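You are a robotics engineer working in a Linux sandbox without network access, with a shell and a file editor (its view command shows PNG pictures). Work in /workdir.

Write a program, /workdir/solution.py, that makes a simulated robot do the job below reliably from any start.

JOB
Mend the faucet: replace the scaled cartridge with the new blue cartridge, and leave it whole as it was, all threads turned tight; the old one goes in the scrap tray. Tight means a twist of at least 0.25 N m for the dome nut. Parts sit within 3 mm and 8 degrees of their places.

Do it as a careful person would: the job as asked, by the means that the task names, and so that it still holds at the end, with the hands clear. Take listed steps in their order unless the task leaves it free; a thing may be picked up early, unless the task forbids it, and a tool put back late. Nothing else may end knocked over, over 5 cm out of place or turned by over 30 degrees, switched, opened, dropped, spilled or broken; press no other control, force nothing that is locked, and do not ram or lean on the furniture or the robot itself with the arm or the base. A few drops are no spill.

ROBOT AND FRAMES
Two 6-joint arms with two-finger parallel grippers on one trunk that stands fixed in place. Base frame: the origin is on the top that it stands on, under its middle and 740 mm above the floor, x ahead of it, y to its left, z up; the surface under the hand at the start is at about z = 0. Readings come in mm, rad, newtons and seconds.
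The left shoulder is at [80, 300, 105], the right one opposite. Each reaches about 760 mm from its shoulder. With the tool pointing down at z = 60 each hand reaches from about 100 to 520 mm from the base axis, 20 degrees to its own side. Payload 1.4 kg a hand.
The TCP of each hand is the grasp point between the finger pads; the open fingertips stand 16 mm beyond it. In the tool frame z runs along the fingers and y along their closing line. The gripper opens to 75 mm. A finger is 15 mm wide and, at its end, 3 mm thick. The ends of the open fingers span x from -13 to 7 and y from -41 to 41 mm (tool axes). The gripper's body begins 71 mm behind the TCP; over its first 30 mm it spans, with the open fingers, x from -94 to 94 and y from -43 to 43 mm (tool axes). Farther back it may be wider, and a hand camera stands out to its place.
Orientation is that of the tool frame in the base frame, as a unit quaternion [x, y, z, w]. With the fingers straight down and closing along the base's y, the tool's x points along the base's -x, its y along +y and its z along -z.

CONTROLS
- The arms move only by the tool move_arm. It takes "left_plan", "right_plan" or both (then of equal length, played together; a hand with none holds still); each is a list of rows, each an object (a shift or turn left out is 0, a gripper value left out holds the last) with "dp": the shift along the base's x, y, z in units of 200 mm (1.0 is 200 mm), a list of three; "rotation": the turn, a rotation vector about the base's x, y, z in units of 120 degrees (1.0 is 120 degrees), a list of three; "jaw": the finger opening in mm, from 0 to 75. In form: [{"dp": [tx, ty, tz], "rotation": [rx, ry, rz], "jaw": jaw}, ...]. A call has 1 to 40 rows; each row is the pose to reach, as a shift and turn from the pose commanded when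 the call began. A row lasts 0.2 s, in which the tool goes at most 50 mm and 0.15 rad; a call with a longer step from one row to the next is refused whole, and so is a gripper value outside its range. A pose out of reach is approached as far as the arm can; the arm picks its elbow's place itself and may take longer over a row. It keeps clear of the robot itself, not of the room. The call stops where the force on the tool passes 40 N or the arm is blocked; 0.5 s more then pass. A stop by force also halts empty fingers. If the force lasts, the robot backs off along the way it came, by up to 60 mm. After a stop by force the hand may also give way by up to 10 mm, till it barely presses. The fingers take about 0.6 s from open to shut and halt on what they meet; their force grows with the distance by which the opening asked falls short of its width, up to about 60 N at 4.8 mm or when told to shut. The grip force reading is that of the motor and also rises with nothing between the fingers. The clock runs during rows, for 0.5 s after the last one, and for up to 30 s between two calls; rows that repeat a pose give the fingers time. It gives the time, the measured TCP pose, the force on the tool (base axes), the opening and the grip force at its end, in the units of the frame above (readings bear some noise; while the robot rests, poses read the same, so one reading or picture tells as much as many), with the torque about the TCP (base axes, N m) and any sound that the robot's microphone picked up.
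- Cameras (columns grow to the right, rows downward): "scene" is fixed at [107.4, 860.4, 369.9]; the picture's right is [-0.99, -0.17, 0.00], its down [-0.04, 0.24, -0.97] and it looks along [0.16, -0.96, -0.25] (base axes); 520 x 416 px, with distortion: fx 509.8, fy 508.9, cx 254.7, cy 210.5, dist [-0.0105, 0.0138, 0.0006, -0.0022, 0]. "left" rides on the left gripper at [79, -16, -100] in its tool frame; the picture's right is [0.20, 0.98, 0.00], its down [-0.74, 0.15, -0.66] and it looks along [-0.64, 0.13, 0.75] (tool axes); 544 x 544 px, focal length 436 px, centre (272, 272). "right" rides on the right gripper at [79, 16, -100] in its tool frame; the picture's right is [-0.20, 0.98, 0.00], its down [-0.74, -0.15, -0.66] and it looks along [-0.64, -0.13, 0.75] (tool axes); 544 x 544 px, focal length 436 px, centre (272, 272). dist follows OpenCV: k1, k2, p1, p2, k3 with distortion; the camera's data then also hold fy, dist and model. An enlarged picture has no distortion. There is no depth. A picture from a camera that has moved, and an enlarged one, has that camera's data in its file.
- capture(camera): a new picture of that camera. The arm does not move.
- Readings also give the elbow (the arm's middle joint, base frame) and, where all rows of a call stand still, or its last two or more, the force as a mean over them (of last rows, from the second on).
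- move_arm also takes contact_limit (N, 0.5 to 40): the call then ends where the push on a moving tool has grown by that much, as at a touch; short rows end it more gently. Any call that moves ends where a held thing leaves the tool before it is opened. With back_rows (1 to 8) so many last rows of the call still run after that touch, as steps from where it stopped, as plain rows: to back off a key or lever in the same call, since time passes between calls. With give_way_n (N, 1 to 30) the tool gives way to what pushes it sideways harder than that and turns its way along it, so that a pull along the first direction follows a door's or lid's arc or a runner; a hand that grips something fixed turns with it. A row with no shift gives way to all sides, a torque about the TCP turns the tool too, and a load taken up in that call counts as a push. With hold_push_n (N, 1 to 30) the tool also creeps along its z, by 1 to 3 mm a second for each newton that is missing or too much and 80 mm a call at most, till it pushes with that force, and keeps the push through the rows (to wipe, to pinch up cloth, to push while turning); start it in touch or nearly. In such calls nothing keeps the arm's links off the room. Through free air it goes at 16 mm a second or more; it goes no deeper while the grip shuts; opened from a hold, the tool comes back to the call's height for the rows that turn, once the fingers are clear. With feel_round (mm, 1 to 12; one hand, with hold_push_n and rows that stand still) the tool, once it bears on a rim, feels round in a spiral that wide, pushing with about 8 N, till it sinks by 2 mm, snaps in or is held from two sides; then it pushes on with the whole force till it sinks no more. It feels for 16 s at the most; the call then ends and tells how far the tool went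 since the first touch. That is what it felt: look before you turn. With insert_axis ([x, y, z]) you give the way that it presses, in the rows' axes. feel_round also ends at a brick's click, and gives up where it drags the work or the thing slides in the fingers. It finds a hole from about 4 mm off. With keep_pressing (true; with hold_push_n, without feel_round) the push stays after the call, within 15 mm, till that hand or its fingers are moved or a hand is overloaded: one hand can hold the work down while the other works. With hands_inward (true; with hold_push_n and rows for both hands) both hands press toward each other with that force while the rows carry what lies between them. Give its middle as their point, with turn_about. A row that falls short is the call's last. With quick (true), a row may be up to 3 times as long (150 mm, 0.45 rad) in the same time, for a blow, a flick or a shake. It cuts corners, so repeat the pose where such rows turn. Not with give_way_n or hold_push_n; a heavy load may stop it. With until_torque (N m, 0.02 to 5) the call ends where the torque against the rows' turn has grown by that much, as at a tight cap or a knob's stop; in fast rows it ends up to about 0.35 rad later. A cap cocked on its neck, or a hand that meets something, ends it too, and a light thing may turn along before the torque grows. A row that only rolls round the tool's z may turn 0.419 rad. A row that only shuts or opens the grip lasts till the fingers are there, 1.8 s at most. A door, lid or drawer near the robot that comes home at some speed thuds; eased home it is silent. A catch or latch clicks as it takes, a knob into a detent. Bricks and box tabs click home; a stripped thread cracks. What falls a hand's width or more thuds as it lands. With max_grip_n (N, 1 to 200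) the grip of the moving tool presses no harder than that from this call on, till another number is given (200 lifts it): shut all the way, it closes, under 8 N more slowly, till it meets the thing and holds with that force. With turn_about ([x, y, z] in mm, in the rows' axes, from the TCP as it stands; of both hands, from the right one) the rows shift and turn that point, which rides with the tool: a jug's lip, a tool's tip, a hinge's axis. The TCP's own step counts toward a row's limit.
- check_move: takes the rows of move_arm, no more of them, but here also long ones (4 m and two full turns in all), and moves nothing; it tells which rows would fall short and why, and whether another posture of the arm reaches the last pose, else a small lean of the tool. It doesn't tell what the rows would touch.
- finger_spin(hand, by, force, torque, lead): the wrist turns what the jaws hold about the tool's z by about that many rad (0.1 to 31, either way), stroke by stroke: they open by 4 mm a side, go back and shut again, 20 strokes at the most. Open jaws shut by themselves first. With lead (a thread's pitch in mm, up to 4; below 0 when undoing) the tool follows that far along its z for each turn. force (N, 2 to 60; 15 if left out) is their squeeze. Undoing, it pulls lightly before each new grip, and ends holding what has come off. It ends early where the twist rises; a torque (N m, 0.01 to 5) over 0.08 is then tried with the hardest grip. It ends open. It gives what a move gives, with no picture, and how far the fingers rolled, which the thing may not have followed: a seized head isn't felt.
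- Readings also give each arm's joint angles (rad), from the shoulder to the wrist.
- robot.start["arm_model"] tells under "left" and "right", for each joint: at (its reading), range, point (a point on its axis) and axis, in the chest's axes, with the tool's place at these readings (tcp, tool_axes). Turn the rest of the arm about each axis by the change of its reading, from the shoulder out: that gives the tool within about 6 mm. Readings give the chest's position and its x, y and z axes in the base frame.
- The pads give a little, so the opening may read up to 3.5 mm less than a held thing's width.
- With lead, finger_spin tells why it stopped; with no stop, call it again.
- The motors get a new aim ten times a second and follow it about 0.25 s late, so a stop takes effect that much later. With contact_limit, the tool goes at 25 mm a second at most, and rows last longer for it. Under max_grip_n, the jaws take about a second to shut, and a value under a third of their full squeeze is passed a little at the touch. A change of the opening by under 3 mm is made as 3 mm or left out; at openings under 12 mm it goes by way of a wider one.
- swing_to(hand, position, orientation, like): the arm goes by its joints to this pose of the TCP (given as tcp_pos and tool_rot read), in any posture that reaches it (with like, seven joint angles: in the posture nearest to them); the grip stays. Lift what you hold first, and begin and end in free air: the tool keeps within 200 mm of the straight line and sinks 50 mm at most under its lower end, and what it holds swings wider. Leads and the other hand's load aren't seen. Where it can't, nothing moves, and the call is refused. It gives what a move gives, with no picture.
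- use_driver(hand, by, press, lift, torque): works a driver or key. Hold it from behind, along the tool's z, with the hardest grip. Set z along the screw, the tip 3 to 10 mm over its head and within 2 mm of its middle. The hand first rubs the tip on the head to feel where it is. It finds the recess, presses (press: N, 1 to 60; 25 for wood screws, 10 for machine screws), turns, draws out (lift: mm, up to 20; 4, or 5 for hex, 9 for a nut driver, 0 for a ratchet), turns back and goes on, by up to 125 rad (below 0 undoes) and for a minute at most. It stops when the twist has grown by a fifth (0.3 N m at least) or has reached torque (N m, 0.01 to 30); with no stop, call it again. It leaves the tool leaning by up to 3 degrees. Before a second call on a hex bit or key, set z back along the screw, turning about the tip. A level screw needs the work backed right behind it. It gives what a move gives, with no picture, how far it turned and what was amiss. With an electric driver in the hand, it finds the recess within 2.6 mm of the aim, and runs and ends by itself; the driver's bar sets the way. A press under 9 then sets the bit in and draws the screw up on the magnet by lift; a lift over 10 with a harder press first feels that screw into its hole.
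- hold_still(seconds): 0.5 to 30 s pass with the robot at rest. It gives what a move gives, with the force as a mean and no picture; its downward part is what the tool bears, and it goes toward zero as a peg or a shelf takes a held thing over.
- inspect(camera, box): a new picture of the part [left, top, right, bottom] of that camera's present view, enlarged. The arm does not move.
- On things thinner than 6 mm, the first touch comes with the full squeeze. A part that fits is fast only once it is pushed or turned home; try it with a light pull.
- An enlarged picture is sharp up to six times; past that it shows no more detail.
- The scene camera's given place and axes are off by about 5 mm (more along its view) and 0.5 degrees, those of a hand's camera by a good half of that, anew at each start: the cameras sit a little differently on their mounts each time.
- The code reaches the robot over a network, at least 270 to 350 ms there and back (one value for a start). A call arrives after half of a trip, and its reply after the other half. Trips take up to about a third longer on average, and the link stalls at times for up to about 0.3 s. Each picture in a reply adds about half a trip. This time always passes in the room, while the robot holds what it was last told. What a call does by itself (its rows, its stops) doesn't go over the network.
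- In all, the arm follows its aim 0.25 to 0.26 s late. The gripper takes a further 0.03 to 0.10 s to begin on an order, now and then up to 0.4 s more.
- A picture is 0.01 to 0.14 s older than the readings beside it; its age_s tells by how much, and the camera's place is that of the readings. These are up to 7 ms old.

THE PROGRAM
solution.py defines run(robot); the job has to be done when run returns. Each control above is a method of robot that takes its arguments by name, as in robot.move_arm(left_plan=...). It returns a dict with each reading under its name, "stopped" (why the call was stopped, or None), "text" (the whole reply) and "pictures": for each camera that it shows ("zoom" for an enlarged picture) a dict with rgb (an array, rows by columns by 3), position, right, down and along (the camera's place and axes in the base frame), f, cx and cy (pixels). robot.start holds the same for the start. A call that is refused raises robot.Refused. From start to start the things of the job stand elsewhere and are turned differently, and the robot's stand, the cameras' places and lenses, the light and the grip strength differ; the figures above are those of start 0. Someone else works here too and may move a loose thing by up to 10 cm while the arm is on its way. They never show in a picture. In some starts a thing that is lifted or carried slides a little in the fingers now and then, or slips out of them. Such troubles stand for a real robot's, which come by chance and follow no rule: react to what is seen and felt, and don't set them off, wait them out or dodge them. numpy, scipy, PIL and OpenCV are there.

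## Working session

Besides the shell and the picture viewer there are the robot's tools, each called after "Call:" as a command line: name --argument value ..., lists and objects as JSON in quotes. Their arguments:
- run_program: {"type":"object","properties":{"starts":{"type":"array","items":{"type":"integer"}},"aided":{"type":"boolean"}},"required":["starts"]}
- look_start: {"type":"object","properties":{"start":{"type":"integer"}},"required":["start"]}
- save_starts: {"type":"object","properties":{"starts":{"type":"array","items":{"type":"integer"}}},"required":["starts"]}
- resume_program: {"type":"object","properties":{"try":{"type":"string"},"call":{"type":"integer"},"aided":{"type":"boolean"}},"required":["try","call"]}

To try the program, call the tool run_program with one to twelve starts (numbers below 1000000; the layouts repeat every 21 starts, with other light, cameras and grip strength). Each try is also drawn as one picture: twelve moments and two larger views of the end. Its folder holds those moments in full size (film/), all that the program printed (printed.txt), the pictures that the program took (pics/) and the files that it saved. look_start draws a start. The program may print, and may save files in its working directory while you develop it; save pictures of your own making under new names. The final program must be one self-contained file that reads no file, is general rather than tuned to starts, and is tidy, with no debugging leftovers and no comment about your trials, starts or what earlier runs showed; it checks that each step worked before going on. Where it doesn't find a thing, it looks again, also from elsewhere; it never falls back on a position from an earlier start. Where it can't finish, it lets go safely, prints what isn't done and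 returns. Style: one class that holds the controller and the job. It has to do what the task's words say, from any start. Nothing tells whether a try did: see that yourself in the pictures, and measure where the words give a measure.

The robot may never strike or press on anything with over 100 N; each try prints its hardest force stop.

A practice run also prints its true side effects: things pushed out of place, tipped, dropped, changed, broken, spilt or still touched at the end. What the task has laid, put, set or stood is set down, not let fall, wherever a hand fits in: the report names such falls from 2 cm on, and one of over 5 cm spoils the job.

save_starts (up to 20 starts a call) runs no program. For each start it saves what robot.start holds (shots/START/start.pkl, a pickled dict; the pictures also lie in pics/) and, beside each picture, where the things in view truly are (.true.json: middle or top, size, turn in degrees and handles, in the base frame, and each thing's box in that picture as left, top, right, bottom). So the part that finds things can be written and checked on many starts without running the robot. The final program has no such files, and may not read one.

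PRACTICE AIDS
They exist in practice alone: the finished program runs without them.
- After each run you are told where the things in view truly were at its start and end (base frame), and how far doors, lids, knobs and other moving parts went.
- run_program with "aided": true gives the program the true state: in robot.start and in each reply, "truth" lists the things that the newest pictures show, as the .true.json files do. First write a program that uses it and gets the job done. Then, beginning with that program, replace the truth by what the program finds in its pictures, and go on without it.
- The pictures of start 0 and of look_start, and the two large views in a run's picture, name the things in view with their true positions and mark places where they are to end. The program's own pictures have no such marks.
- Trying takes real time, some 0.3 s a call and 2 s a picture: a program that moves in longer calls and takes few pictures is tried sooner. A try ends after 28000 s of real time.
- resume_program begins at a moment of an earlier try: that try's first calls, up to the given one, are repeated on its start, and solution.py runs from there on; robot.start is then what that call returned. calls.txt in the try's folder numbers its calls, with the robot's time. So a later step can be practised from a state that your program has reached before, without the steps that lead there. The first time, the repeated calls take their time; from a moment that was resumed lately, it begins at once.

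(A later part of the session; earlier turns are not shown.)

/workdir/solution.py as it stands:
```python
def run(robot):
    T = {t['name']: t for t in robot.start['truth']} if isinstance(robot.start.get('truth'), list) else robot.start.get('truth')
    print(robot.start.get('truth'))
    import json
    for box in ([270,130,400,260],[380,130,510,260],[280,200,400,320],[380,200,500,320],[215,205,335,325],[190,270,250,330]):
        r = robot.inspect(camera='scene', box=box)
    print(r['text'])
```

```bash
cd /workdir; ls -R runs/003_start16; cat runs/003_start16/calls.txt; python3 -c "
import cv2,glob,numpy as np
f=sorted(glob.glob('runs/003_start16/pics/*zoom*.png'))
ims=[cv2.resize(cv2.imread(x),(680,680)) for x in f]
print([cv2.imread(x).shape for x in f])
cv2.imwrite('pics/a.png',np.vstack([np.hstack(ims[:3]),np.hstack(ims[3:6])]))"
```

```text
runs/003_start16:
calls.txt
film
film.png
pics
printed.txt
solution.py

runs/003_start16/film:
00_0s.png
01_0s.png
02_0s.png
03_0s.png
04_0s.png
05_0s.png
06_4s.png
07_4s.png
08_4s.png
09_4s.png
10_4s.png
11_4s.png

runs/003_start16/pics:
000_left.json
000_left.png
000_right.json
000_right.png
000_scene.json
000_scene.png
001_zoom.json
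001_zoom.png
002_zoom.json
002_zoom.png
003_zoom.json
003_zoom.png
004_zoom.json
004_zoom.png
005_zoom.json
005_zoom.png
006_zoom.json
006_zoom.png
1 0.2 s inspect
2 0.8 s inspect
3 1.4 s inspect
4 2.0 s inspect
5 2.6 s inspect
6 3.2 s inspect
[(417, 520, 3), (417, 520, 3), (417, 520, 3), (417, 520, 3), (417, 520, 3), (417, 520, 3)]
```

View /workdir/pics/a.png

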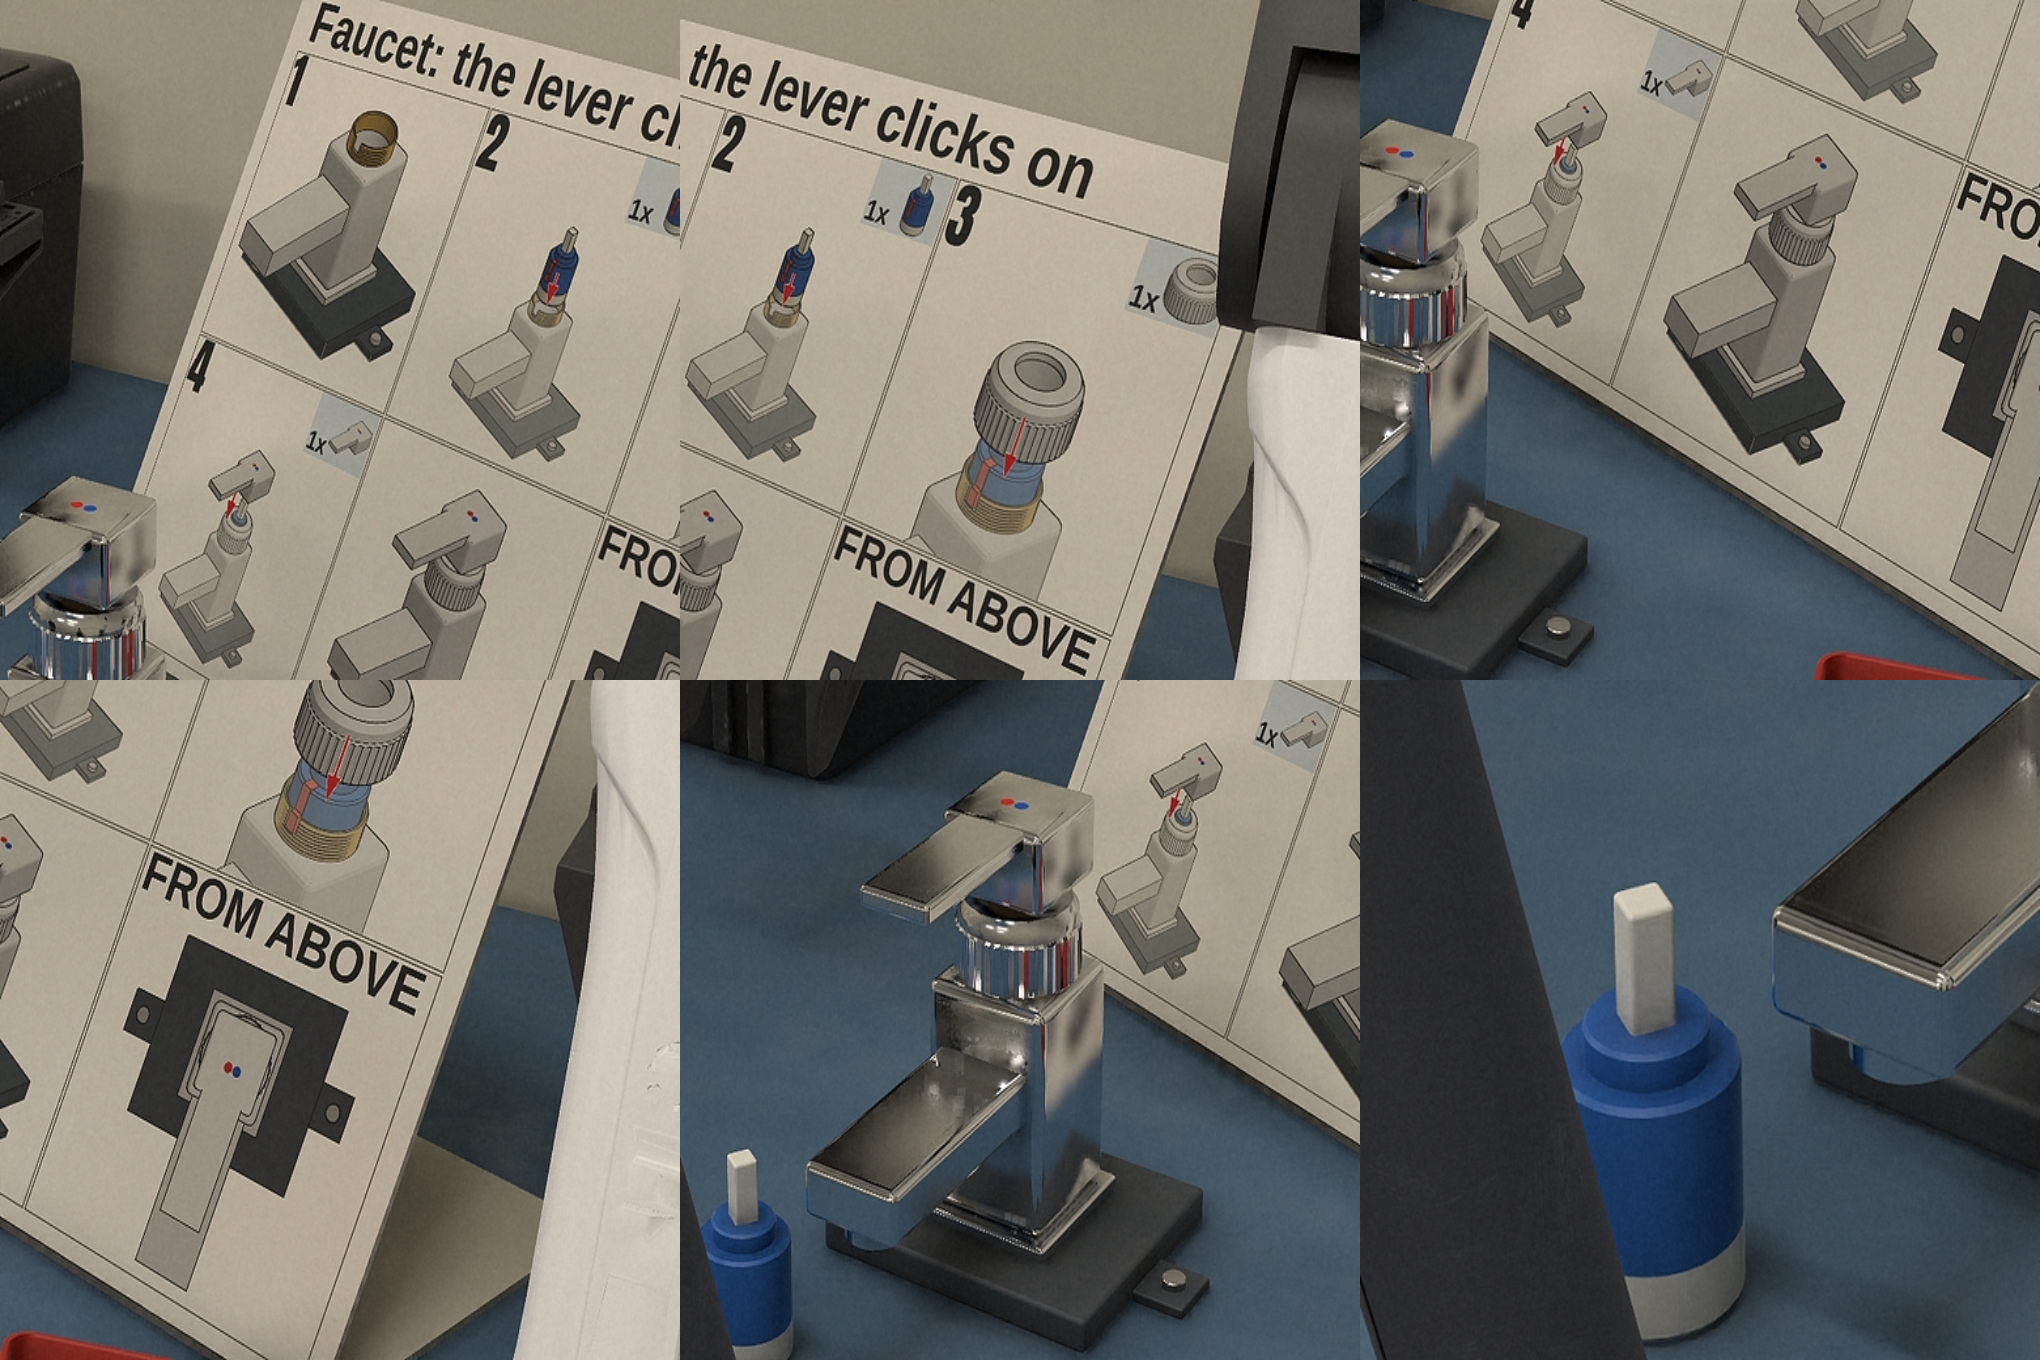

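```bash
cd /workdir; mkdir -p dev; cat > dev/lib0.py <<'E'
import numpy as np, pickle, time
from scipy.spatial.transform import Rotation as Rot
np.set_printoptions(precision=2, suppress=True, linewidth=170)
DOWN = np.diag([-1., 1., -1.])
def Rz(a): return Rot.from_euler('z', a, degrees=True).as_matrix()
def Ry(a): return Rot.from_euler('y', a, degrees=True).as_matrix()
def Rx(a): return Rot.from_euler('x', a, degrees=True).as_matrix()
def rv(R): return Rot.from_matrix(R).as_rotvec()
class Ex:
    def __init__(s, robot):
        s.r = robot; s.last = robot.start; s.log = []; s.n = 0
        s.truth = robot.start.get('truth')
        s.cmd = {h: s.pose(h) for h in ('left', 'right')}
        s.log.append(('start', {}, s.slim(robot.start)))
    def slim(s, r):
        return r
    def call(s, name, **k):
        r = getattr(s.r, name)(**k); s.n += 1
        s.log.append((name, k, r))
        if 'left_tcp_pos' in r: s.last = r
        if r.get('truth'): s.truth = r['truth']
        return r
    def thing(s, name):
        return next((t for t in s.truth if t['name'] == name), None)
    def pose(s, h):
        return np.array(s.last[h + '_tcp_pos'], float), Rot.from_quat(s.last[h + '_tool_rot']).as_matrix()
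    def rel(s, h, dp=(0, 0, 0), dr=(0, 0, 0), jaw=None, step=30., astep=0.14, hold=0, n=None, **k):
        dp = np.array(dp, float); dr = np.array(dr, float)
        n = n or int(max(1, np.ceil(np.linalg.norm(dp) / step), np.ceil(np.linalg.norm(dr) / astep)))
        rows = []
        for i in list(range(1, n + 1)) + [n] * hold:
            row = dict(dp=list(dp * i / n / 200), rotation=list(dr * i / n / np.radians(120)))
            if jaw is not None: row['jaw'] = jaw
            rows.append(row)
        r = s.call('move_arm', **{h + '_plan': rows}, **k)
        p, R = s.cmd[h]
        s.cmd[h] = (p + dp, Rot.from_rotvec(dr).as_matrix() @ R)
        if r['stopped']: print('   STOPPED', r['stopped'])
        return r
    def go(s, h, p, R=None, it=1, verbose=True, **k):
        p = np.array(p, float)
        for i in range(it):
            p0, R0 = s.pose(h)
            r = s.rel(h, p - p0, rv(R @ R0.T) if R is not None else (0, 0, 0), **k)
            p1, R1 = s.pose(h)
            if verbose: print(f'  [{s.n}] go', h, p, 'err', p1 - p, np.degrees(rv(R1 @ R.T)) if R is not None else '', 'F', r[h + '_force'], 'T', r[h + '_ft_torque'])
        return r
    def save(s, name='log.pkl'):
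        pickle.dump(s.log, open(name, 'wb'))
E
cat > dev/e1.py <<'E'
def run(robot):
    e = Ex(robot); h = 'left'
    try:
        F = np.array(e.thing('dome nut')['centre']); F[2] = 0
        r = e.go(h, [380, 290, 210], DOWN); print(r['text']); print(r.keys(), r['pictures'].keys())
        for yaw, d in [(0, (-40, 0, 220)), (-40, (-30, 20, 220)), (-90, (0, 40, 220)), (-140, (20, 20, 210)), (45, (-20, -20, 210)), (0, (0, 0, 190)), (-40, (0, 0, 190)), (-90, (0, 0, 190)), (0, (0, 0, 190))]:
            e.go(h, F + d, Rz(yaw) @ DOWN, it=3)
            r = e.call('capture', camera=h)
            print(r['text'] if yaw == 45 else '')
        C = np.array(e.thing('blue cartridge')['centre']); C[2] = 0
        e.go(h, C + (0, 0, 190), DOWN)
        for yaw, d in [(0, (0, 0, 110)), (-90, (0, 0, 110)), (90, (0, 0, 110))]:
            e.go(h, C + d, Rz(yaw) @ DOWN, it=2)
            r = e.call('capture', camera=h)
    finally:
        e.save()
E
cat dev/lib0.py dev/e1.py > solution.py
```

```text
(no output)
```

Call:
run_program --starts '[0]' --aided true

```text
start 0: the program ran to its end; ended at 52 s after 47 calls; force stops 0; side effects: none; picture: runs/004_start0/film.png
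truly, at the start (base frame, mm): blue cartridge middle [234.0, 294.0, 33.0], turned -89.0 degrees; dome nut middle [315.0, 100.0, 108.0], turned -90.0 degrees; lever handle middle [282.0, 100.0, 138.0], turned -90.0 degrees; scrap tray middle [338.0, -122.0, 15.0], turned -71.0 degrees; leaflet middle [594.0, 56.0, 133.0], turned -101.0 degrees; pen pot middle [710.0, -450.0, 49.0], turned -90.0 degrees; tool box middle [700.0, 590.0, 62.0], turned -90.0 degrees
truly, at the end (base frame, mm): blue cartridge middle [234.0, 294.0, 33.0], turned -89.0 degrees; dome nut middle [315.0, 100.0, 108.0], turned -90.0 degrees; lever handle middle [282.0, 100.0, 138.0], turned -90.0 degrees; scrap tray middle [338.0, -122.0, 15.0], turned -71.0 degrees; pen pot middle [710.0, -450.0, 49.0], turned -90.0 degrees; leaflet middle [594.0, 56.0, 133.0], turned -101.0 degrees
go left [295.  80. 210.] err [ 39.   98.9 -34.4] [  0.6   -3.42 -83.55] F [1.7, -0.1, -0.8] T [-0.07, -0.08, -0.06]
  [20] go left [295.  80. 210.] err [ 36.3  94.3 -34.7] [  0.71  -3.34 -79.56] F [1.5, 0.7, -0.4] T [-0.05, -0.08, 0.01]
taken
  [22] go left [315. 100. 190.] err [ 12.2  66.7 -14.5] [ -0.7   -3.02 -31.1 ] F [0.6, 0.5, -0.3] T [-0.06, -0.08, -0.1]
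  [23] go left [315. 100. 190.] err [ 10.7  63.9 -14.6] [ -0.7   -3.13 -28.84] F [-0.4, -0.2, -0.3] T [-0.07, -0.07, -0.06]
  [24] go left [315. 100. 190.] err [  7.5  57.3 -14.5] [ -0.69  -3.12 -25.65] F [-1.3, 0.1, -1.6] T [-0.1, -0.05, -0.05]

  [26] go left [315. 100. 190.] err [  5.8  53.9 -14.6] [-1.82 -2.64 14.45] F [-1.6, 1.0, -1.9] T [-0.04, -0.06, -0.04]
  [27] go left [315. 100. 190.] err [  4.   50.1 -14.3] [-1.86 -2.75 13.73] F [-0.7, 1.8, -1.2] T [-0.05, -0.04, 0.04]
  [28] go left [315. 100. 190.] err [  2.9  47.  -13.7] [-2.   -2.82 13.04] F [-1.5, 2.0, -2.2] T [-0.03, -0.03, 0.04]

  [30] go left [315. 100. 190.] err [  1.4  40.2 -12. ] [-3.54 -2.19 55.64] F [-2.7, 1.2, -1.9] T [-0.03, -0.06, 0.02]
  [31] go left [315. 100. 190.] err [ -0.3  34.1 -12.6] [-3.34 -2.34 47.89] F [-3.3, 1.3, -2.6] T [-0.04, 0.0, 0.03]
  [32] go left [315. 100. 190.] err [ -0.5  32.5 -12.2] [-3.33 -2.49 44.14] F [-2.4, 1.9, -1.3] T [0.0, -0.04, 0.02]

  [34] go left [315. 100. 190.] err [  0.4  30.6 -13.9] [ -0.71  -3.76 -44.44] F [-2.6, 2.7, -2.4] T [-0.03, -0.02, -0.05]
  [35] go left [315. 100. 190.] err [  0.6  27.6 -14.2] [ -0.82  -3.86 -41.2 ] F [-2.5, 1.6, -2.2] T [-0.06, -0.06, -0.01]
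  [36] go left [315. 100. 190.] err [  0.   24.9 -14.6] [ -0.93  -3.85 -37.8 ] F [-1.8, 2.3, -1.7] T [-0.04, -0.06, -0.01]

  [38] go left [234. 294. 190.] err [ 46.2 -91.7  -9.3] [ -0.23  -1.73 -19.81] F [1.9, -0.4, 1.4] T [-0.02, -0.05, -0.04]
  [39] go left [234. 294. 110.] err [-5.   2.3  1.9] [0.57 2.41 1.49] F [1.8, 0.4, 0.3] T [-0.04, 0.02, 0.02]
  [40] go left [234. 294. 110.] err [ 1.2  2.6 -0.1] [ 0.46 -0.34  0.69] F [3.1, -0.3, 0.4] T [-0.02, 0.0, 0.03]
  [42] go left [234. 294. 110.] err [4.1 1.3 0.3] [-0.65 -0.32  1.78] F [1.1, -0.1, -0.4] T [0.0, -0.06, 0.02]
  [43] go left [234. 294. 110.] err [ 1.4 -0.6 -0.5] [-0.41  0.41 -1.3 ] F [2.1, 0.3, 0.9] T [-0.01, -0.05, 0.02]
  [45] go left [234. 294. 110.] err [-0.7 -5.3  0.7] [  0.1    0.52 137.28] F [1.3, -0.2, 0.8] T [-0.05, -0.03, 0.01]
  [46] go left [234. 294. 110.] err [-0.9 -6.3  1. ] [  0.21   0.42 136.31] F [1.1, -0.3, 0.5] T [-0.01, -0.02, 0.01]
```

```bash
cd /workdir; cat runs/004_start0/printed.txt | head -70; ls runs/004_start0 runs/004_start0/pics
```

```text
  [1] go left [380. 290. 210.] err [ 17.6   1.9 -66.2] [-0.8  -0.34  0.23] F [-1.0, 1.0, -1.3] T [-0.01, -0.07, -0.05]
t: 1.3
left_tcp_pos: [397.6, 291.9, 143.8]
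left_tool_rot: [-0.002, 1.0, -0.007, 0.003]
left_force: [-1.0, 1.0, -1.3]
left_ft_torque: [-0.01, -0.07, -0.05]
left_grip_width: 75.0
left_grasp_force: 0.1
left_joint angles: [0.014, 0.435, 0.0, 1.22, 1.482, 1.557, 0.017]
left_elbow: [190.9, 297.9, 345.0]
left hand out of reach, approached as far as the arm can: row 3 (row 3: joint 4 at its end (1 is at the shoulder); short by 29.0 mm and 0.0 rad)
right_tcp_pos: [398.4, -293.0, 121.8]
right_tool_rot: [0.004, 1.0, 0.007, -0.009]
right_force: [-0.3, -0.1, 0.3]
right_ft_torque: [0.02, 0.03, 0.02]
right_grip_width: 75.0
right_grasp_force: 0.0
right_joint angles: [0.01, 0.452, 0.0, 1.285, 1.424, 1.557, 0.019]
right_elbow: [195.0, -298.9, 343.2]
left joints allow a turn about the tool's z of: [2.094, -2.094]
chest position: [-0.0, -0.1, 104.9]
chest axes: [[1.0, 0.0, 0.0], [0.0, 1.0, 0.0], [0.0, 0.0, 1.0]]
dict_keys(['stopped', 'text', 't', 'left_tcp_pos', 'left_tool_rot', 'left_force', 'left_ft_torque', 'left_grip_width', 'left_grasp_force', 'left_joint angles', 'left_elbow', 'left hand out of reach, approached as far as the arm can', 'right_tcp_pos', 'right_tool_rot', 'right_force', 'right_ft_torque', 'right_grip_width', 'right_grasp_force', 'right_joint angles', 'right_elbow', "left joints allow a turn about the tool's z of", 'chest position', 'chest axes', 'truth', 'pictures']) dict_keys([])
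  [2] go left [275. 100. 220.] err [113.2 168.5 -61.3] [-1.03 -2.29 -0.57] F [1.6, -0.6, 0.6] T [-0.03, -0.12, -0.01]
  [3] go left [275. 100. 220.] err [102.4 153.7 -58.9] [-1.03 -1.83 -0.69] F [2.4, -0.1, 0.8] T [-0.03, -0.07, -0.04]
  [4] go left [275. 100. 220.] err [ 93.7 138.9 -54.6] [-1.15 -2.06 -0.69] F [3.4, -0.3, 1.5] T [-0.03, -0.13, -0.01]

  [6] go left [285. 120. 220.] err [ 77.5 111.4 -53.8] [-1.74 -1.36 38.28] F [3.3, -0.3, 1.3] T [-0.05, -0.08, 0.0]
  [7] go left [285. 120. 220.] err [ 70.6 103.6 -51.1] [-1.77 -1.46 36.56] F [2.6, -0.8, 1.7] T [-0.03, -0.04, 0.0]
  [8] go left [285. 120. 220.] err [ 65.5  96.3 -49.8] [-1.92 -1.53 34.14] F [1.9, -1.3, 2.5] T [-0.07, -0.07, 0.01]

  [10] go left [315. 140. 220.] err [ 32.   72.2 -49.3] [-2.47 -0.88 80.81] F [2.6, -0.5, 1.4] T [-0.07, -0.03, 0.01]
  [11] go left [315. 140. 220.] err [ 29.1  66.7 -48.2] [-2.43 -1.04 73.42] F [3.0, -0.5, 0.9] T [-0.04, -0.03, 0.0]
  [12] go left [315. 140. 220.] err [ 27.9  63.7 -46.9] [-2.67 -1.12 69.7 ] F [2.6, -1.3, 0.8] T [-0.07, -0.04, 0.02]

  [14] go left [335. 120. 210.] err [  5.3  76.7 -36.8] [ -3.15  -0.43 111.71] F [2.8, -0.8, 2.0] T [-0.04, -0.06, 0.06]
  [15] go left [335. 120. 210.] err [  4.5  71.7 -35.9] [ -3.2   -0.46 103.87] F [1.6, -0.9, 0.7] T [-0.04, -0.06, 0.02]
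  [16] go left [335. 120. 210.] err [  3.7  65.8 -34.3] [-3.45 -0.71 95.56] F [2.8, -0.9, 1.0] T [-0.05, -0.03, 0.02]

  [18] go left [295.  80. 210.] err [ 42.  103.5 -34.3] [  0.84  -3.36 -87.83] F [1.3, -0.6, 0.4] T [-0.07, -0.09, -0.01]
  [19] go left [295.  80. 210.] err [ 39.   98.9 -34.4] [  0.6   -3.42 -83.55] F [1.7, -0.1, -0.8] T [-0.07, -0.08, -0.06]
  [20] go left [295.  80. 210.] err [ 36.3  94.3 -34.7] [  0.71  -3.34 -79.56] F [1.5, 0.7, -0.4] T [-0.05, -0.08, 0.01]
taken
  [22] go left [315. 100. 190.] err [ 12.2  66.7 -14.5] [ -0.7   -3.02 -31.1 ] F [0.6, 0.5, -0.3] T [-0.06, -0.08, -0.1]
  [23] go left [315. 100. 190.] err [ 10.7  63.9 -14.6] [ -0.7   -3.13 -28.84] F [-0.4, -0.2, -0.3] T [-0.07, -0.07, -0.06]
  [24] go left [315. 100. 190.] err [  7.5  57.3 -14.5] [ -0.69  -3.12 -25.65] F [-1.3, 0.1, -1.6] T [-0.1, -0.05, -0.05]

  [26] go left [315. 100. 190.] err [  5.8  53.9 -14.6] [-1.82 -2.64 14.45] F [-1.6, 1.0, -1.9] T [-0.04, -0.06, -0.04]
  [27] go left [315. 100. 190.] err [  4.   50.1 -14.3] [-1.86 -2.75 13.73] F [-0.7, 1.8, -1.2] T [-0.05, -0.04, 0.04]
  [28] go left [315. 100. 190.] err [  2.9  47.  -13.7] [-2.   -2.82 13.04] F [-1.5, 2.0, -2.2] T [-0.03, -0.03, 0.04]

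  [30] go left [315. 100. 190.] err [  1.4  40.2 -12. ] [-3.54 -2.19 55.64] F [-2.7, 1.2, -1.9] T [-0.03, -0.06, 0.02]
  [31] go left [315. 100. 190.] err [ -0.3  34.1 -12.6] [-3.34 -2.34 47.89] F [-3.3, 1.3, -2.6] T [-0.04, 0.0, 0.03]
  [32] go left [315. 100. 190.] err [ -0.5  32.5 -12.2] [-3.33 -2.49 44.14] F [-2.4, 1.9, -1.3] T [0.0, -0.04, 0.02]

  [34] go left [315. 100. 190.] err [  0.4  30.6 -13.9] [ -0.71  -3.76 -44.44] F [-2.6, 2.7, -2.4] T [-0.03, -0.02, -0.05]
  [35] go left [315. 100. 190.] err [  0.6  27.6 -14.2] [ -0.82  -3.86 -41.2 ] F [-2.5, 1.6, -2.2] T [-0.06, -0.06, -0.01]
  [36] go left [315. 100. 190.] err [  0.   24.9 -14.6] [ -0.93  -3.85 -37.8 ] F [-1.8, 2.3, -1.7] T [-0.04, -0.06, -0.01]

  [38] go left [234. 294. 190.] err [ 46.2 -91.7  -9.3] [ -0.23  -1.73 -19.81] F [1.9, -0.4, 1.4] T [-0.02, -0.05, -0.04]
  [39] go left [234. 294. 110.] err [-5.   2.3  1.9] [0.57 2.41 1.49] F [1.8, 0.4, 0.3] T [-0.04, 0.02, 0.02]
  [40] go left [234. 294. 110.] err [ 1.2  2.6 -0.1] [ 0.46 -0.34  0.69] F [3.1, -0.3, 0.4] T [-0.02, 0.0, 0.03]
  [42] go left [234. 294. 110.] err [4.1 1.3 0.3] [-0.65 -0.32  1.78] F [1.1, -0.1, -0.4] T [0.0, -0.06, 0.02]
  [43] go left [234. 294. 110.] err [ 1.4 -0.6 -0.5] [-0.41  0.41 -1.3 ] F [2.1, 0.3, 0.9] T [-0.01, -0.05, 0.02]
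  [45] go left [234. 294. 110.] err [-0.7 -5.3  0.7] [  0.1    0.52 137.28] F [1.3, -0.2, 0.8] T [-0.05, -0.03, 0.01]
  [46] go left [234. 294. 110.] err [-0.9 -6.3  1. ] [  0.21   0.42 136.31] F [1.1, -0.3, 0.5] T [-0.01, -0.02, 0.01]
runs/004_start0:
calls.txt
film
film.png
log.pkl
pics
printed.txt
solution.py

runs/004_start0/pics:
000_left.json
000_left.png
000_right.json
000_right.png
000_scene.json
000_scene.png
005_left.json
005_left.png
010_left.json
010_left.png
015_left.json
015_left.png
020_left.json
020_left.png
025_left.json
025_left.png
029_left.json
029_left.png
034_left.json
034_left.png
039_left.json
039_left.png
044_left.json
044_left.png
049_left.json
049_left.png
052_left.json
052_left.png
056_left.json
056_left.png
```

View /workdir/runs/004_start0/film.png

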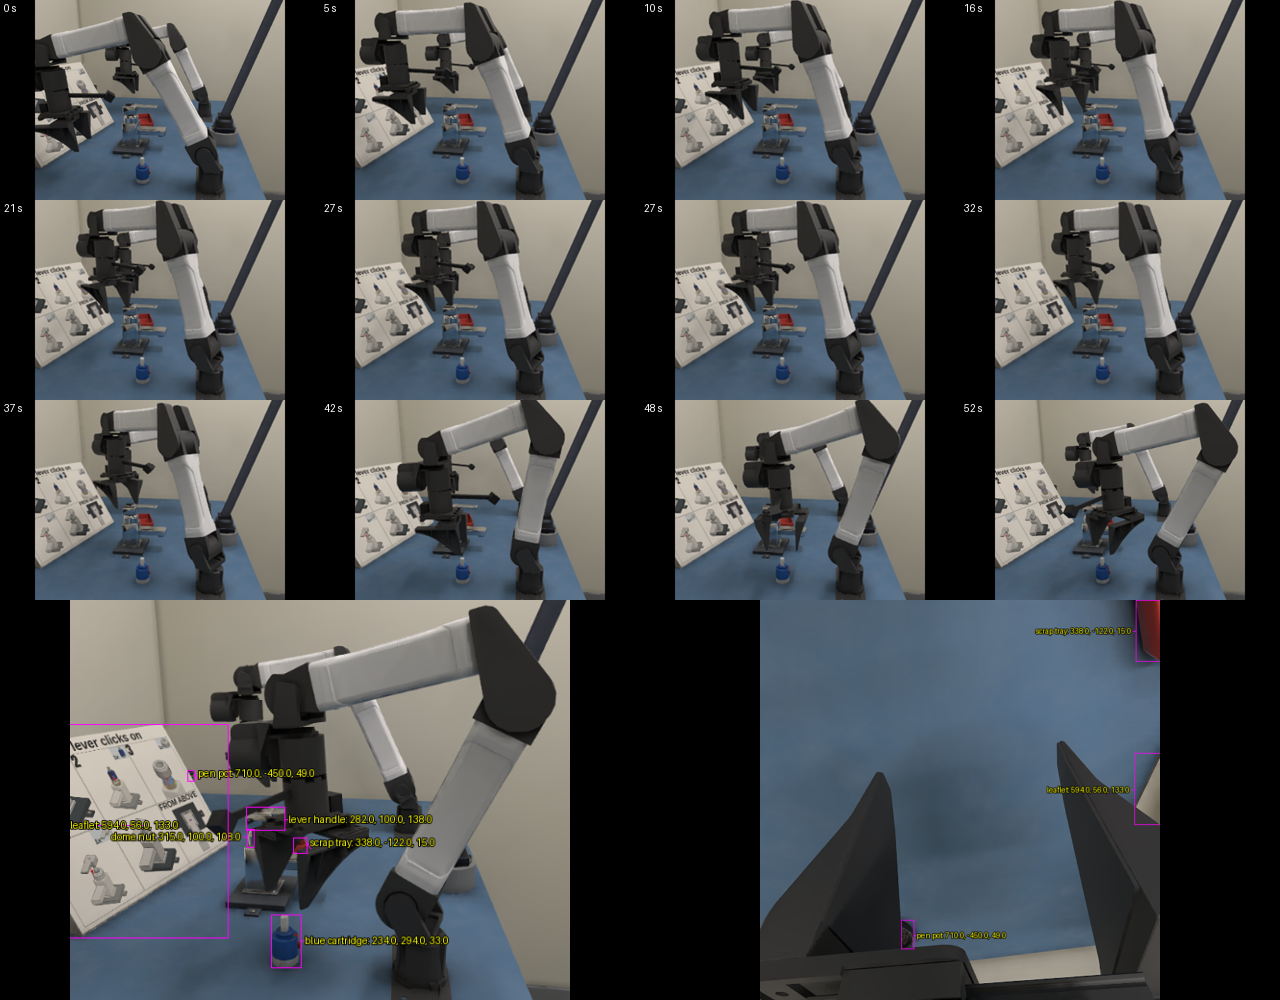

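```bash
cd /workdir; cat > dev/sheet.py <<'E'
import sys,cv2,numpy as np,glob
def sheet(files,out,cols=4,size=None,label=True):
    ims=[]
    for f in files:
        im=cv2.imread(f) if isinstance(f,str) else f
        if size: im=cv2.resize(im,(size,int(size*im.shape[0]/im.shape[1])),interpolation=cv2.INTER_AREA if size<im.shape[1] else cv2.INTER_CUBIC)
        if label and isinstance(f,str): cv2.putText(im,f.split('/')[-1][:-4],(4,16),0,0.55,(0,255,255),1)
        ims.append(im)
    H=max(i.shape[0] for i in ims);W=max(i.shape[1] for i in ims)
    ims=[cv2.copyMakeBorder(i,0,H-i.shape[0],0,W-i.shape[1],0) for i in ims]
    while len(ims)%cols: ims.append(ims[0]*0)
    cv2.imwrite(out,np.vstack([np.hstack(ims[i:i+cols]) for i in range(0,len(ims),cols)]))
if __name__=='__main__':
    sheet(sys.argv[4:],sys.argv[1],int(sys.argv[2]),int(sys.argv[3]) or None)
E
python3 dev/sheet.py pics/a.png 3 0 runs/004_start0/pics/0{25,39,44,49,52,56}_left.png
```

```text
(no output)
```

View /workdir/pics/a.png

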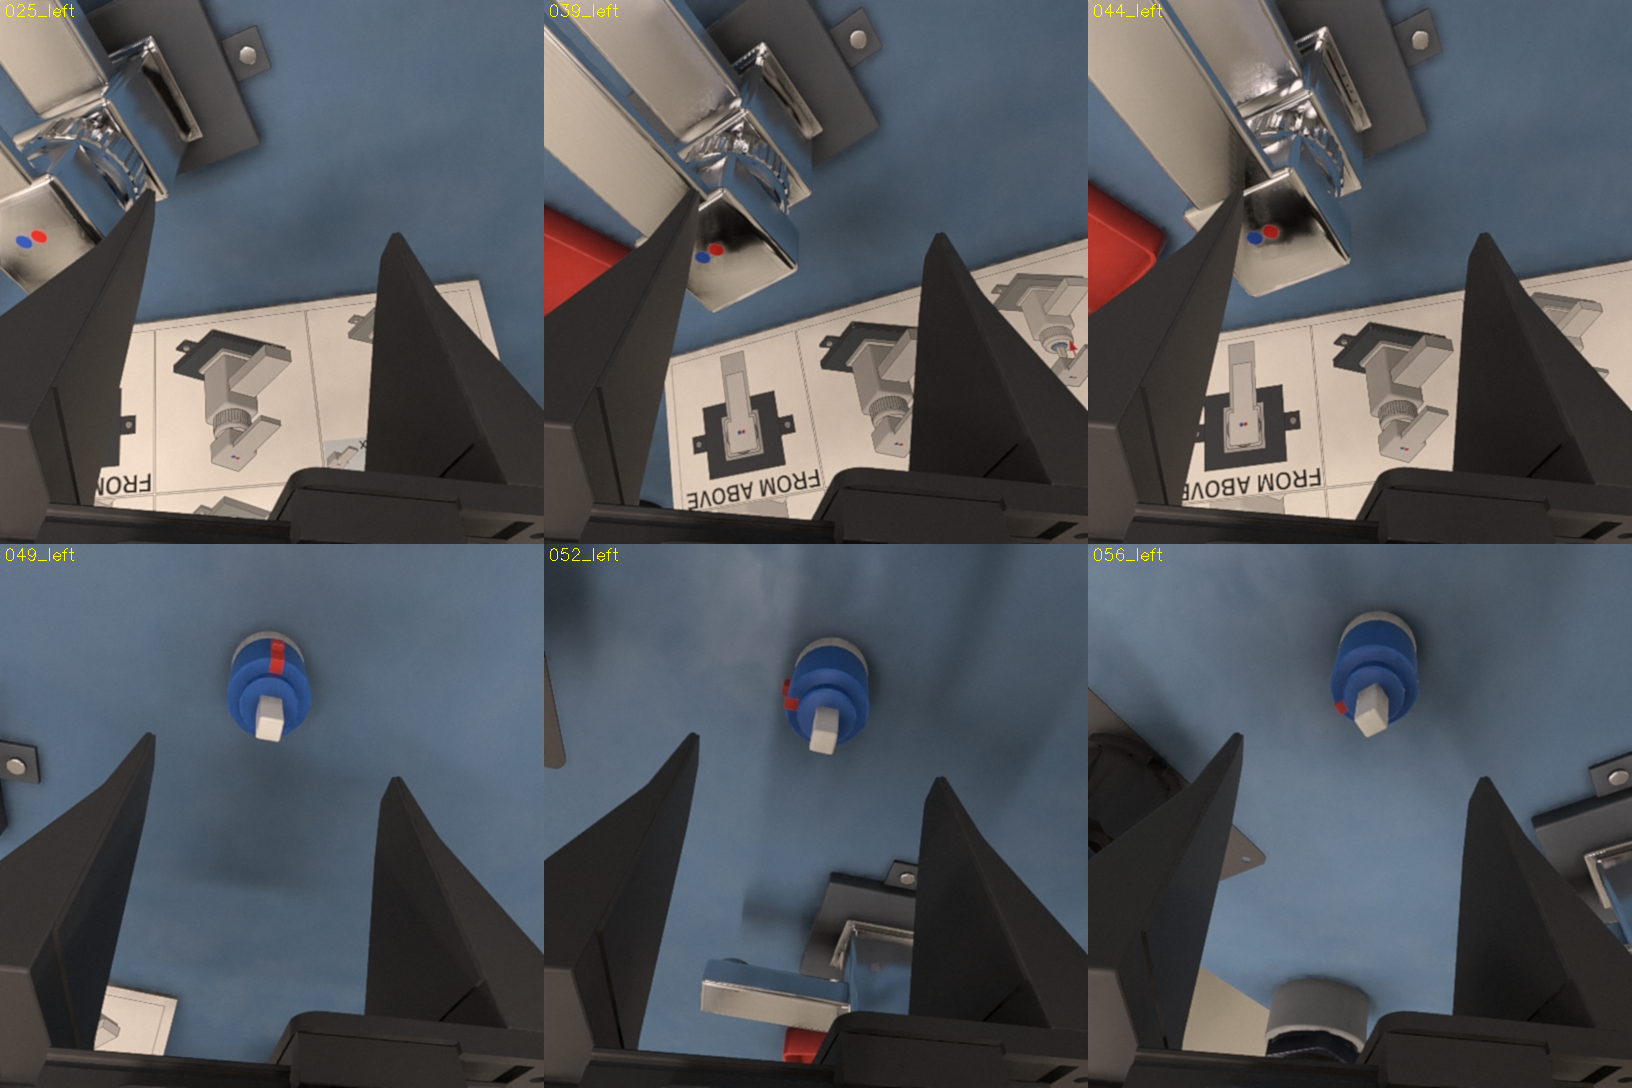

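```bash
cd /workdir; cat > dev/kin.py <<'E'
import numpy as np
from scipy.spatial.transform import Rotation as Rot
JI=[0,1,3,4,5,6]
def rodr(a,t):
    K=np.array([[0,-a[2],a[1]],[a[2],0,-a[0]],[-a[1],a[0],0]])
    return np.eye(3)+np.sin(t)*K+(1-np.cos(t))*K@K
class Kin:
    def __init__(s,start,h):
        m=start['arm_model'][h]; c=np.array(start['chest position']); A=np.array(start['chest axes']).T
        s.q0=np.array(m['at'])[JI]; s.lim=np.array(m['range'])[JI]
        s.pt=np.array(m['point'])[JI]@A.T+c; ax=np.array(m['axis'])[JI]@A.T; s.ax=ax/np.linalg.norm(ax,axis=1)[:,None]
        s.p0=A@np.array(m['tcp'])+c; s.R0=Rot.from_matrix(A@np.array(m['tool_axes']).T).as_matrix()
    def fk(s,q,full=False):
        R=np.eye(3);t=np.zeros(3);P=[];A=[]
        for i in range(6):
            P.append(R@s.pt[i]+t);A.append(R@s.ax[i])
            Ri=rodr(s.ax[i],q[i]-s.q0[i]); t=R@(s.pt[i]-Ri@s.pt[i])+t; R=R@Ri
        p=R@s.p0+t
        if full:
            P=np.array(P);A=np.array(A)
            return p,R@s.R0,np.vstack([np.cross(A,p-P).T,A.T]),P
        return p,R@s.R0
    def ik(s,p,R,q=None,n=30):
        q=(s.q0 if q is None else q).copy()
        for i in range(n):
            p1,R1,J,_=s.fk(q,True)
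            e=np.r_[p-p1,200*Rot.from_matrix(R@R1.T).as_rotvec()]
            if np.abs(e).max()<0.01: return q,True
            J=J*np.r_[1,1,1,200,200,200][:,None]
            d=np.linalg.solve(J.T@J+4*np.eye(6),J.T@e); q+=d/max(1,np.abs(d).max()/0.5)
        return q,False
    def margin(s,q): return np.minimum(q-s.lim[:,0],s.lim[:,1]-q)
E
cat > dev/t1.py <<'E'
import sys; sys.path.insert(0,'dev')
from lib0 import *; from kin import *
L=pickle.load(open('runs/004_start0/log.pkl','rb')); st=L[0][2]
K=Kin(st,'left')
for n,k,r in L[::6]:
    if 'left_joint angles' in r:
        q=np.array(r['left_joint angles'])[JI]; p,R=K.fk(q)
        print(q,p-r['left_tcp_pos'],np.degrees(rv(R@Rot.from_quat(r['left_tool_rot']).as_matrix().T)))
print(K.pt,K.ax,K.p0)
print('max z with tool down: rows r, cols yaw rel radial')
for r in (150,200,250,300,325,350,380,410):
    row=[]
    for yaw in (0,30,60,90,110):
        z=100;q=None;best=0
        for z in range(60,200,2):
            q,ok=K.ik(np.array([60+r,300,z]),Rz(yaw)@DOWN,q)
            if ok and K.margin(q).min()>0: best=z
        row.append(best)
    print(r,row)
print('max z with pitch outward')
for r in (200,250,300,325,350,380,410):
    row=[]
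    for pit in (5,10,15,20,30,45):
        q=None;best=0
        for z in range(60,400,2):
            q,ok=K.ik(np.array([60+r,300,z]),Ry(-pit)@DOWN,q)
            if ok and K.margin(q).min()>0: best=z
        row.append(best)
    print(r,row)
E
python3 dev/t1.py
```

```text
[0.01 0.44 1.37 1.35 1.56 0.02] [-0.06  0.43 -0.53] [ 0.02 -0.02 -0.05]
[0.19 0.3  1.31 1.5  1.56 0.16] [0.02 0.17 0.08] [-0.01 -0.09 -0.01]
[ 0.33  0.25  1.35  1.5   1.56 -0.03] [-0.29  0.1  -0.6 ] [ 0.05  0.08 -0.01]
[ 0.44  0.24  1.34  1.5   1.57 -0.31] [ 0.09 -0.11 -0.21] [-0.05 -0.05 -0.06]
[0.49 0.24 1.34 1.5  1.57 0.05] [ 0.08 -0.02 -0.19] [-0.05  0.01  0.16]
[ 0.56  0.25  1.33  1.5   1.57 -0.04] [ 0.37 -0.12 -0.11] [ 0.02 -0.06 -0.09]
[ 0.61  0.27  1.3   1.5   1.57 -0.05] [-0.15 -0.17  0.16] [-0.01 -0.04  0.  ]
[ 0.26 -0.34  2.16  1.31  1.56 -1.28] [0.03 0.27 0.29] [ 0.01 -0.07  0.1 ]
[[ 60.  299.9  64. ]
 [ 80.  299.7 104.9]
 [192.2 298.5 343.9]
 [444.4 295.7 345. ]
 [482.8 295.3 270.4]
 [442.8 295.3 235.7]] [[ 0.    0.   -1.  ]
 [ 0.01  1.    0.  ]
 [ 0.01  1.    0.  ]
 [ 0.01  1.    0.  ]
 [ 1.   -0.01 -0.01]
 [ 0.01  0.01  1.  ]] [396.9 293.1 105.4]
max z with tool down: rows r, cols yaw rel radial
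150 [168, 168, 162, 154, 148]
200 [178, 178, 176, 172, 168]
250 [178, 178, 178, 178, 178]
300 [168, 170, 172, 176, 178]
325 [158, 160, 166, 172, 176]
350 [146, 150, 156, 164, 170]
380 [128, 132, 140, 152, 160]
410 [102, 106, 120, 136, 144]
max z with pitch outward
200 [194, 212, 230, 248, 290, 360]
250 [198, 218, 238, 258, 302, 374]
300 [190, 212, 236, 258, 306, 378]
325 [182, 208, 232, 256, 304, 376]
350 [172, 198, 224, 250, 298, 372]
380 [156, 184, 212, 238, 290, 364]
410 [134, 166, 194, 222, 278, 352]
```

```bash
cd /workdir; cat > dev/lib1.py <<'E'
CAM = {'left': (np.array([79., -16, -100]), np.array([[.20, .98, 0], [-.74, .15, -.66], [-.64, .13, .75]]).T),
       'right': (np.array([79., 16, -100]), np.array([[-.20, .98, 0], [-.74, -.15, -.66], [-.64, -.13, .75]]).T)}
HANDPTS = np.array([[x, y, 16] for x in (-13, 7) for y in (-41, 41)] + [[x, y, z] for x in (-94, -45, 0, 45, 94) for y in (-45, 0, 45) for z in (-71, -110)] + [[-40, y, -30] for y in (-43, 43)] + [[105, 0, -100]], float)
class Ex2(Ex):
    def __init__(s, robot):
        Ex.__init__(s, robot)
        s.K = {h: Kin(robot.start, h) for h in ('left', 'right')}
        s.qc = {h: s.q(h) for h in s.K}
    def q(s, h): return np.array(s.last[h + '_joint angles'])[JI]
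    def sync(s, h, p, R):
        r = s.call('swing_to', hand=h, position=[float(x) for x in p], orientation=[float(x) for x in Rot.from_matrix(R).as_quat()])
        s.qc[h] = s.K[h].ik(np.array(p, float), R, s.q(h))[0]
        s.log[-1][2]['qc'] = s.qc[h].copy()
        return r
    def qpath(s, h, qs, jaw=None, **k):
        K = s.K[h]; p0, R0 = K.fk(s.qc[h]); rows = []
        for q in qs:
            p, R = K.fk(q)
            row = dict(dp=list((p - p0) / 200), rotation=list(rv(R @ R0.T) / np.radians(120)))
            if jaw is not None: row['jaw'] = jaw
            rows.append(row)
        r = s.call('move_arm', **{h + '_plan': rows}, **k)
        s.qc[h] = np.array(qs[-1]); r['qc'] = s.qc[h].copy()
        if r['stopped'] or 'out of reach' in r['text']: print('STOP', r['text'])
        return r
    def goq(s, h, q, hold=0, **k):
        K = s.K[h]; q0 = s.qc[h]
        for n in range(1, 80):
            qs = [q0 + (q - q0) * i / n for i in range(n + 1)]
            P = [K.fk(x) for x in qs]
            if all(np.linalg.norm(a[0] - b[0]) < 40 and np.linalg.norm(rv(a[1] @ b[1].T)) < 0.14 for a, b in zip(P, P[1:])): break
        qs = qs[1:] + [q] * hold
        while qs:
            r = s.qpath(h, qs[:18], **k); qs = qs[18:]
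        return r
def clearance(K, q, F):
    p, R = K.fk(q); X = HANDPTS @ R.T + p
    lo = F + (-140, -40, 0); hi = F + (40, 40, 152)
    d = np.linalg.norm(np.maximum(0, np.maximum(lo - X, X - hi)), axis=1).min()
    return min(d, X[:, 2].min() - 60, (F[0] + 150 + 0.3 * X[:, 2] - X[:, 0]).min(), (np.hypot(X[:, 0] + 50, X[:, 1]) - 120).min())
def views(e, h, F, n, rng):
    K = e.K[h]; out = []; q0 = e.qc[h]
    while len(out) < n:
        q = rng.uniform(K.lim[:, 0] + .1, K.lim[:, 1] - .08); q[0] = rng.uniform(0, 1.4); q[1] = rng.uniform(-.6, .7); q[2] = rng.uniform(.9, 2.3); q[3] = rng.uniform(.8, 1.45); q[4] = 1.57 + rng.normal() * .3
        p, R = K.fk(q); c = p + R @ CAM[h][0]; Rc = R @ CAM[h][1]
        v = (F + (0, 0, 30) - c) @ Rc
        if v[2] < 170 or v[2] > 380: continue
        u = 272 + 436 * v[:2] / v[2]
        if not (190 < u[0] < 360 and 110 < u[1] < 200) or R[2, 2] > -0.75: continue
        if min(clearance(K, q0 + (q - q0) * t, F) for t in np.linspace(0, 1, 12)) < 35: continue
        out.append(q); q0 = q
    return out
E
cat > dev/e2.py <<'E'
def run(robot):
    e = Ex2(robot); rng = np.random.default_rng(1)
    try:
        F = np.array(e.thing('dome nut')['centre']); F[2] = 0
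        h = 'left' if F[1] >= 0 else 'right'; sg = 1 if h == 'left' else -1
        r = e.sync(h, [F[0] + 30, 300 * sg, 230], Ry(-22) @ DOWN); print(r['text'])
        q0 = e.qc[h].copy()
        for a in [0, 1, 2, 3, 4, 5, 6, 7, 8, 7, 6, 5, 4, 3, 2, 1, 0, -1, -2, -3, -4, -3, -2, -1, 0, 1, 2]:
            r = e.qpath(h, [q0 + a * np.array([1, -1, 1, -2, 2, 2]) * 0.006] * 2)
            print(a, (e.q(h) - q0) * 1000, (e.q(h) - e.qc[h]) * 1000, r[h + '_force'])
        for q in views(e, h, F, 20, rng):
            r = e.goq(h, q, hold=1)
            print(q, (e.q(h) - q) * 1000, r[h + '_force'])
            e.call('capture', camera=h)
    finally:
        e.save()
E
cat dev/lib0.py dev/kin.py dev/lib1.py dev/e2.py > solution.py
```

```text
(no output)
```

Call:
run_program --starts '[0]' --aided true

```text
start 0: the program ran to its end; ended at 103 s after 70 calls; force stops 0; side effects: none; picture: runs/005_start0/film.png
truly, at the start (base frame, mm): blue cartridge middle [234.0, 294.0, 33.0], turned -89.0 degrees; dome nut middle [315.0, 100.0, 108.0], turned -90.0 degrees; lever handle middle [282.0, 100.0, 138.0], turned -90.0 degrees; scrap tray middle [338.0, -122.0, 15.0], turned -71.0 degrees; leaflet middle [594.0, 56.0, 133.0], turned -101.0 degrees; pen pot middle [710.0, -450.0, 49.0], turned -90.0 degrees; tool box middle [700.0, 590.0, 62.0], turned -90.0 degrees
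truly, at the end (base frame, mm): blue cartridge middle [234.0, 294.0, 33.0], turned -89.0 degrees; dome nut middle [315.0, 100.0, 108.0], turned -90.0 degrees; lever handle middle [282.0, 100.0, 138.0], turned -90.0 degrees; scrap tray middle [338.0, -122.0, 15.0], turned -71.0 degrees; pen pot middle [710.0, -450.0, 49.0], turned -90.0 degrees; leaflet middle [594.0, 56.0, 133.0], turned -101.0 degrees
[-1.6, 0.5, -1.3]
-2 [-15.8    7.48  -4.31  38.27 -31.79 -32.8 ] [-3.8  -4.52  7.69 14.27 -7.79 -8.8 ] [-0.4, 0.0, 0.2]
-1 [ -9.8    7.48  -4.31  30.27 -24.79 -25.8 ] [ -3.8    1.48   1.69  18.27 -12.79 -13.8 ] [-0.9, 0.3, 0.7]
0 [ -9.8    7.48  -4.31  14.27 -13.79 -18.8 ] [ -9.8    7.48  -4.31  14.27 -13.79 -18.8 ] [1.2, 0.2, 1.4]
1 [-2.8   7.48 -4.31  3.27 -3.79 -8.8 ] [ -8.8   13.48 -10.31  15.27 -15.79 -20.8 ] [1.1, -0.4, 1.0]
2 [ 2.2   6.48 -2.31 -8.73  7.21  9.2 ] [ -9.8   18.48 -14.31  15.27 -16.79 -14.8 ] [1.8, 0.5, 1.3]
[ 0.45 -0.43  1.76  1.41  1.45 -0.31] [ -5.12   5.2   -9.57 -17.11  15.56  20.85] [1.5, 0.9, 1.5]
[ 0.17 -0.22  1.84  1.37  1.19  0.83] [ 11.73 -12.18 -16.61  14.09  18.7  -17.94] [-0.1, 0.2, 1.8]
[ 0.19 -0.34  1.8   1.34  1.34 -1.6 ] [-0.79 10.95 16.6  11.32 -7.03 25.39] [0.3, 0.0, -1.0]
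[ 0.33 -0.32  1.96  1.18  1.24 -1.05] [ -7.7   -4.22 -16.96  13.28  17.09 -19.42] [0.3, 0.3, 1.8]
[ 0.39 -0.37  1.71  1.43  1.53 -1.12] [ -5.5    5.67  26.04 -23.89 -16.57  16.56] [0.7, 1.0, -1.5]
[ 0.02 -0.36  2.    1.41  1.11 -0.04] [ 10.43  -6.54 -19.01   9.17  23.21 -15.61] [0.4, -0.7, 1.4]
[ 0.66 -0.5   1.99  1.18  1.62 -1.11] [ -8.1    5.71 -15.18  19.15 -15.05  17.8 ] [1.4, -0.8, 1.1]
[ 1.2  -0.38  1.81  1.45  2.05 -0.8 ] [ -7.12  -4.69  19.85 -19.43 -28.54 -17.75] [0.9, 1.2, -1.3]
[ 1.16 -0.4   1.94  1.33  2.01 -1.36] [ 10.17   8.55 -11.91  12.83  15.01  25.27] [0.0, -1.3, 0.8]
[ 0.25 -0.2   1.75  1.28  1.27 -1.59] [ 4.03 -4.7  17.46  8.18 27.76 16.  ] [-0.6, 0.2, -2.5]
[ 0.44 -0.29  1.66  1.45  1.32  1.82] [ -7.45  15.02  18.95 -10.95 -13.56 -24.96] [0.3, 0.9, -1.6]
[ 0.6  -0.19  1.6   1.4   1.4   1.88] [ -4.29 -10.77  27.81   9.4  -17.2  -10.93] [-0.6, 1.1, -2.7]
[ 0.4  -0.36  1.73  1.35  1.3   1.13] [  8.19  14.61 -20.57  16.11  21.78  19.26] [0.6, -1.0, 2.5]
[ 0.46 -0.43  1.75  1.35  1.19  0.69] [ -6.34  10.02 -14.13   3.52  23.84  25.6 ] [0.9, 0.7, 1.6]
[ 0.61 -0.58  2.    1.35  1.63 -0.25] [-13.6   11.19 -18.47  13.05 -18.66  15.2 ] [0.8, 0.7, 2.2]
[ 0.07 -0.17  1.99  1.29  0.9  -1.19] [ 2.25 -6.98 19.45 10.09 21.14 11.66] [-2.0, -0.4, -0.6]
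[ 0.04 -0.34  1.81  1.4   1.22 -1.68] [  4.58   5.67  22.2  -13.91 -18.92  17.74] [-0.8, -1.0, -1.6]
[ 0.54 -0.57  2.2   0.99  1.49 -1.28] [-14.41   1.49 -15.88  25.84 -24.95 -25.51] [0.9, -0.2, 0.9]
[ 0.8  -0.44  1.88  1.31  1.7  -1.86] [ -4.66  -8.7   22.7  -15.31 -15.39  20.8 ] [0.1, 0.6, -1.7]
[ 1.3  -0.57  2.13  1.26  2.15 -1.12] [ -5.18   2.18 -13.14  13.48 -24.73 -20.66] [-0.1, -0.5, 1.4]
```

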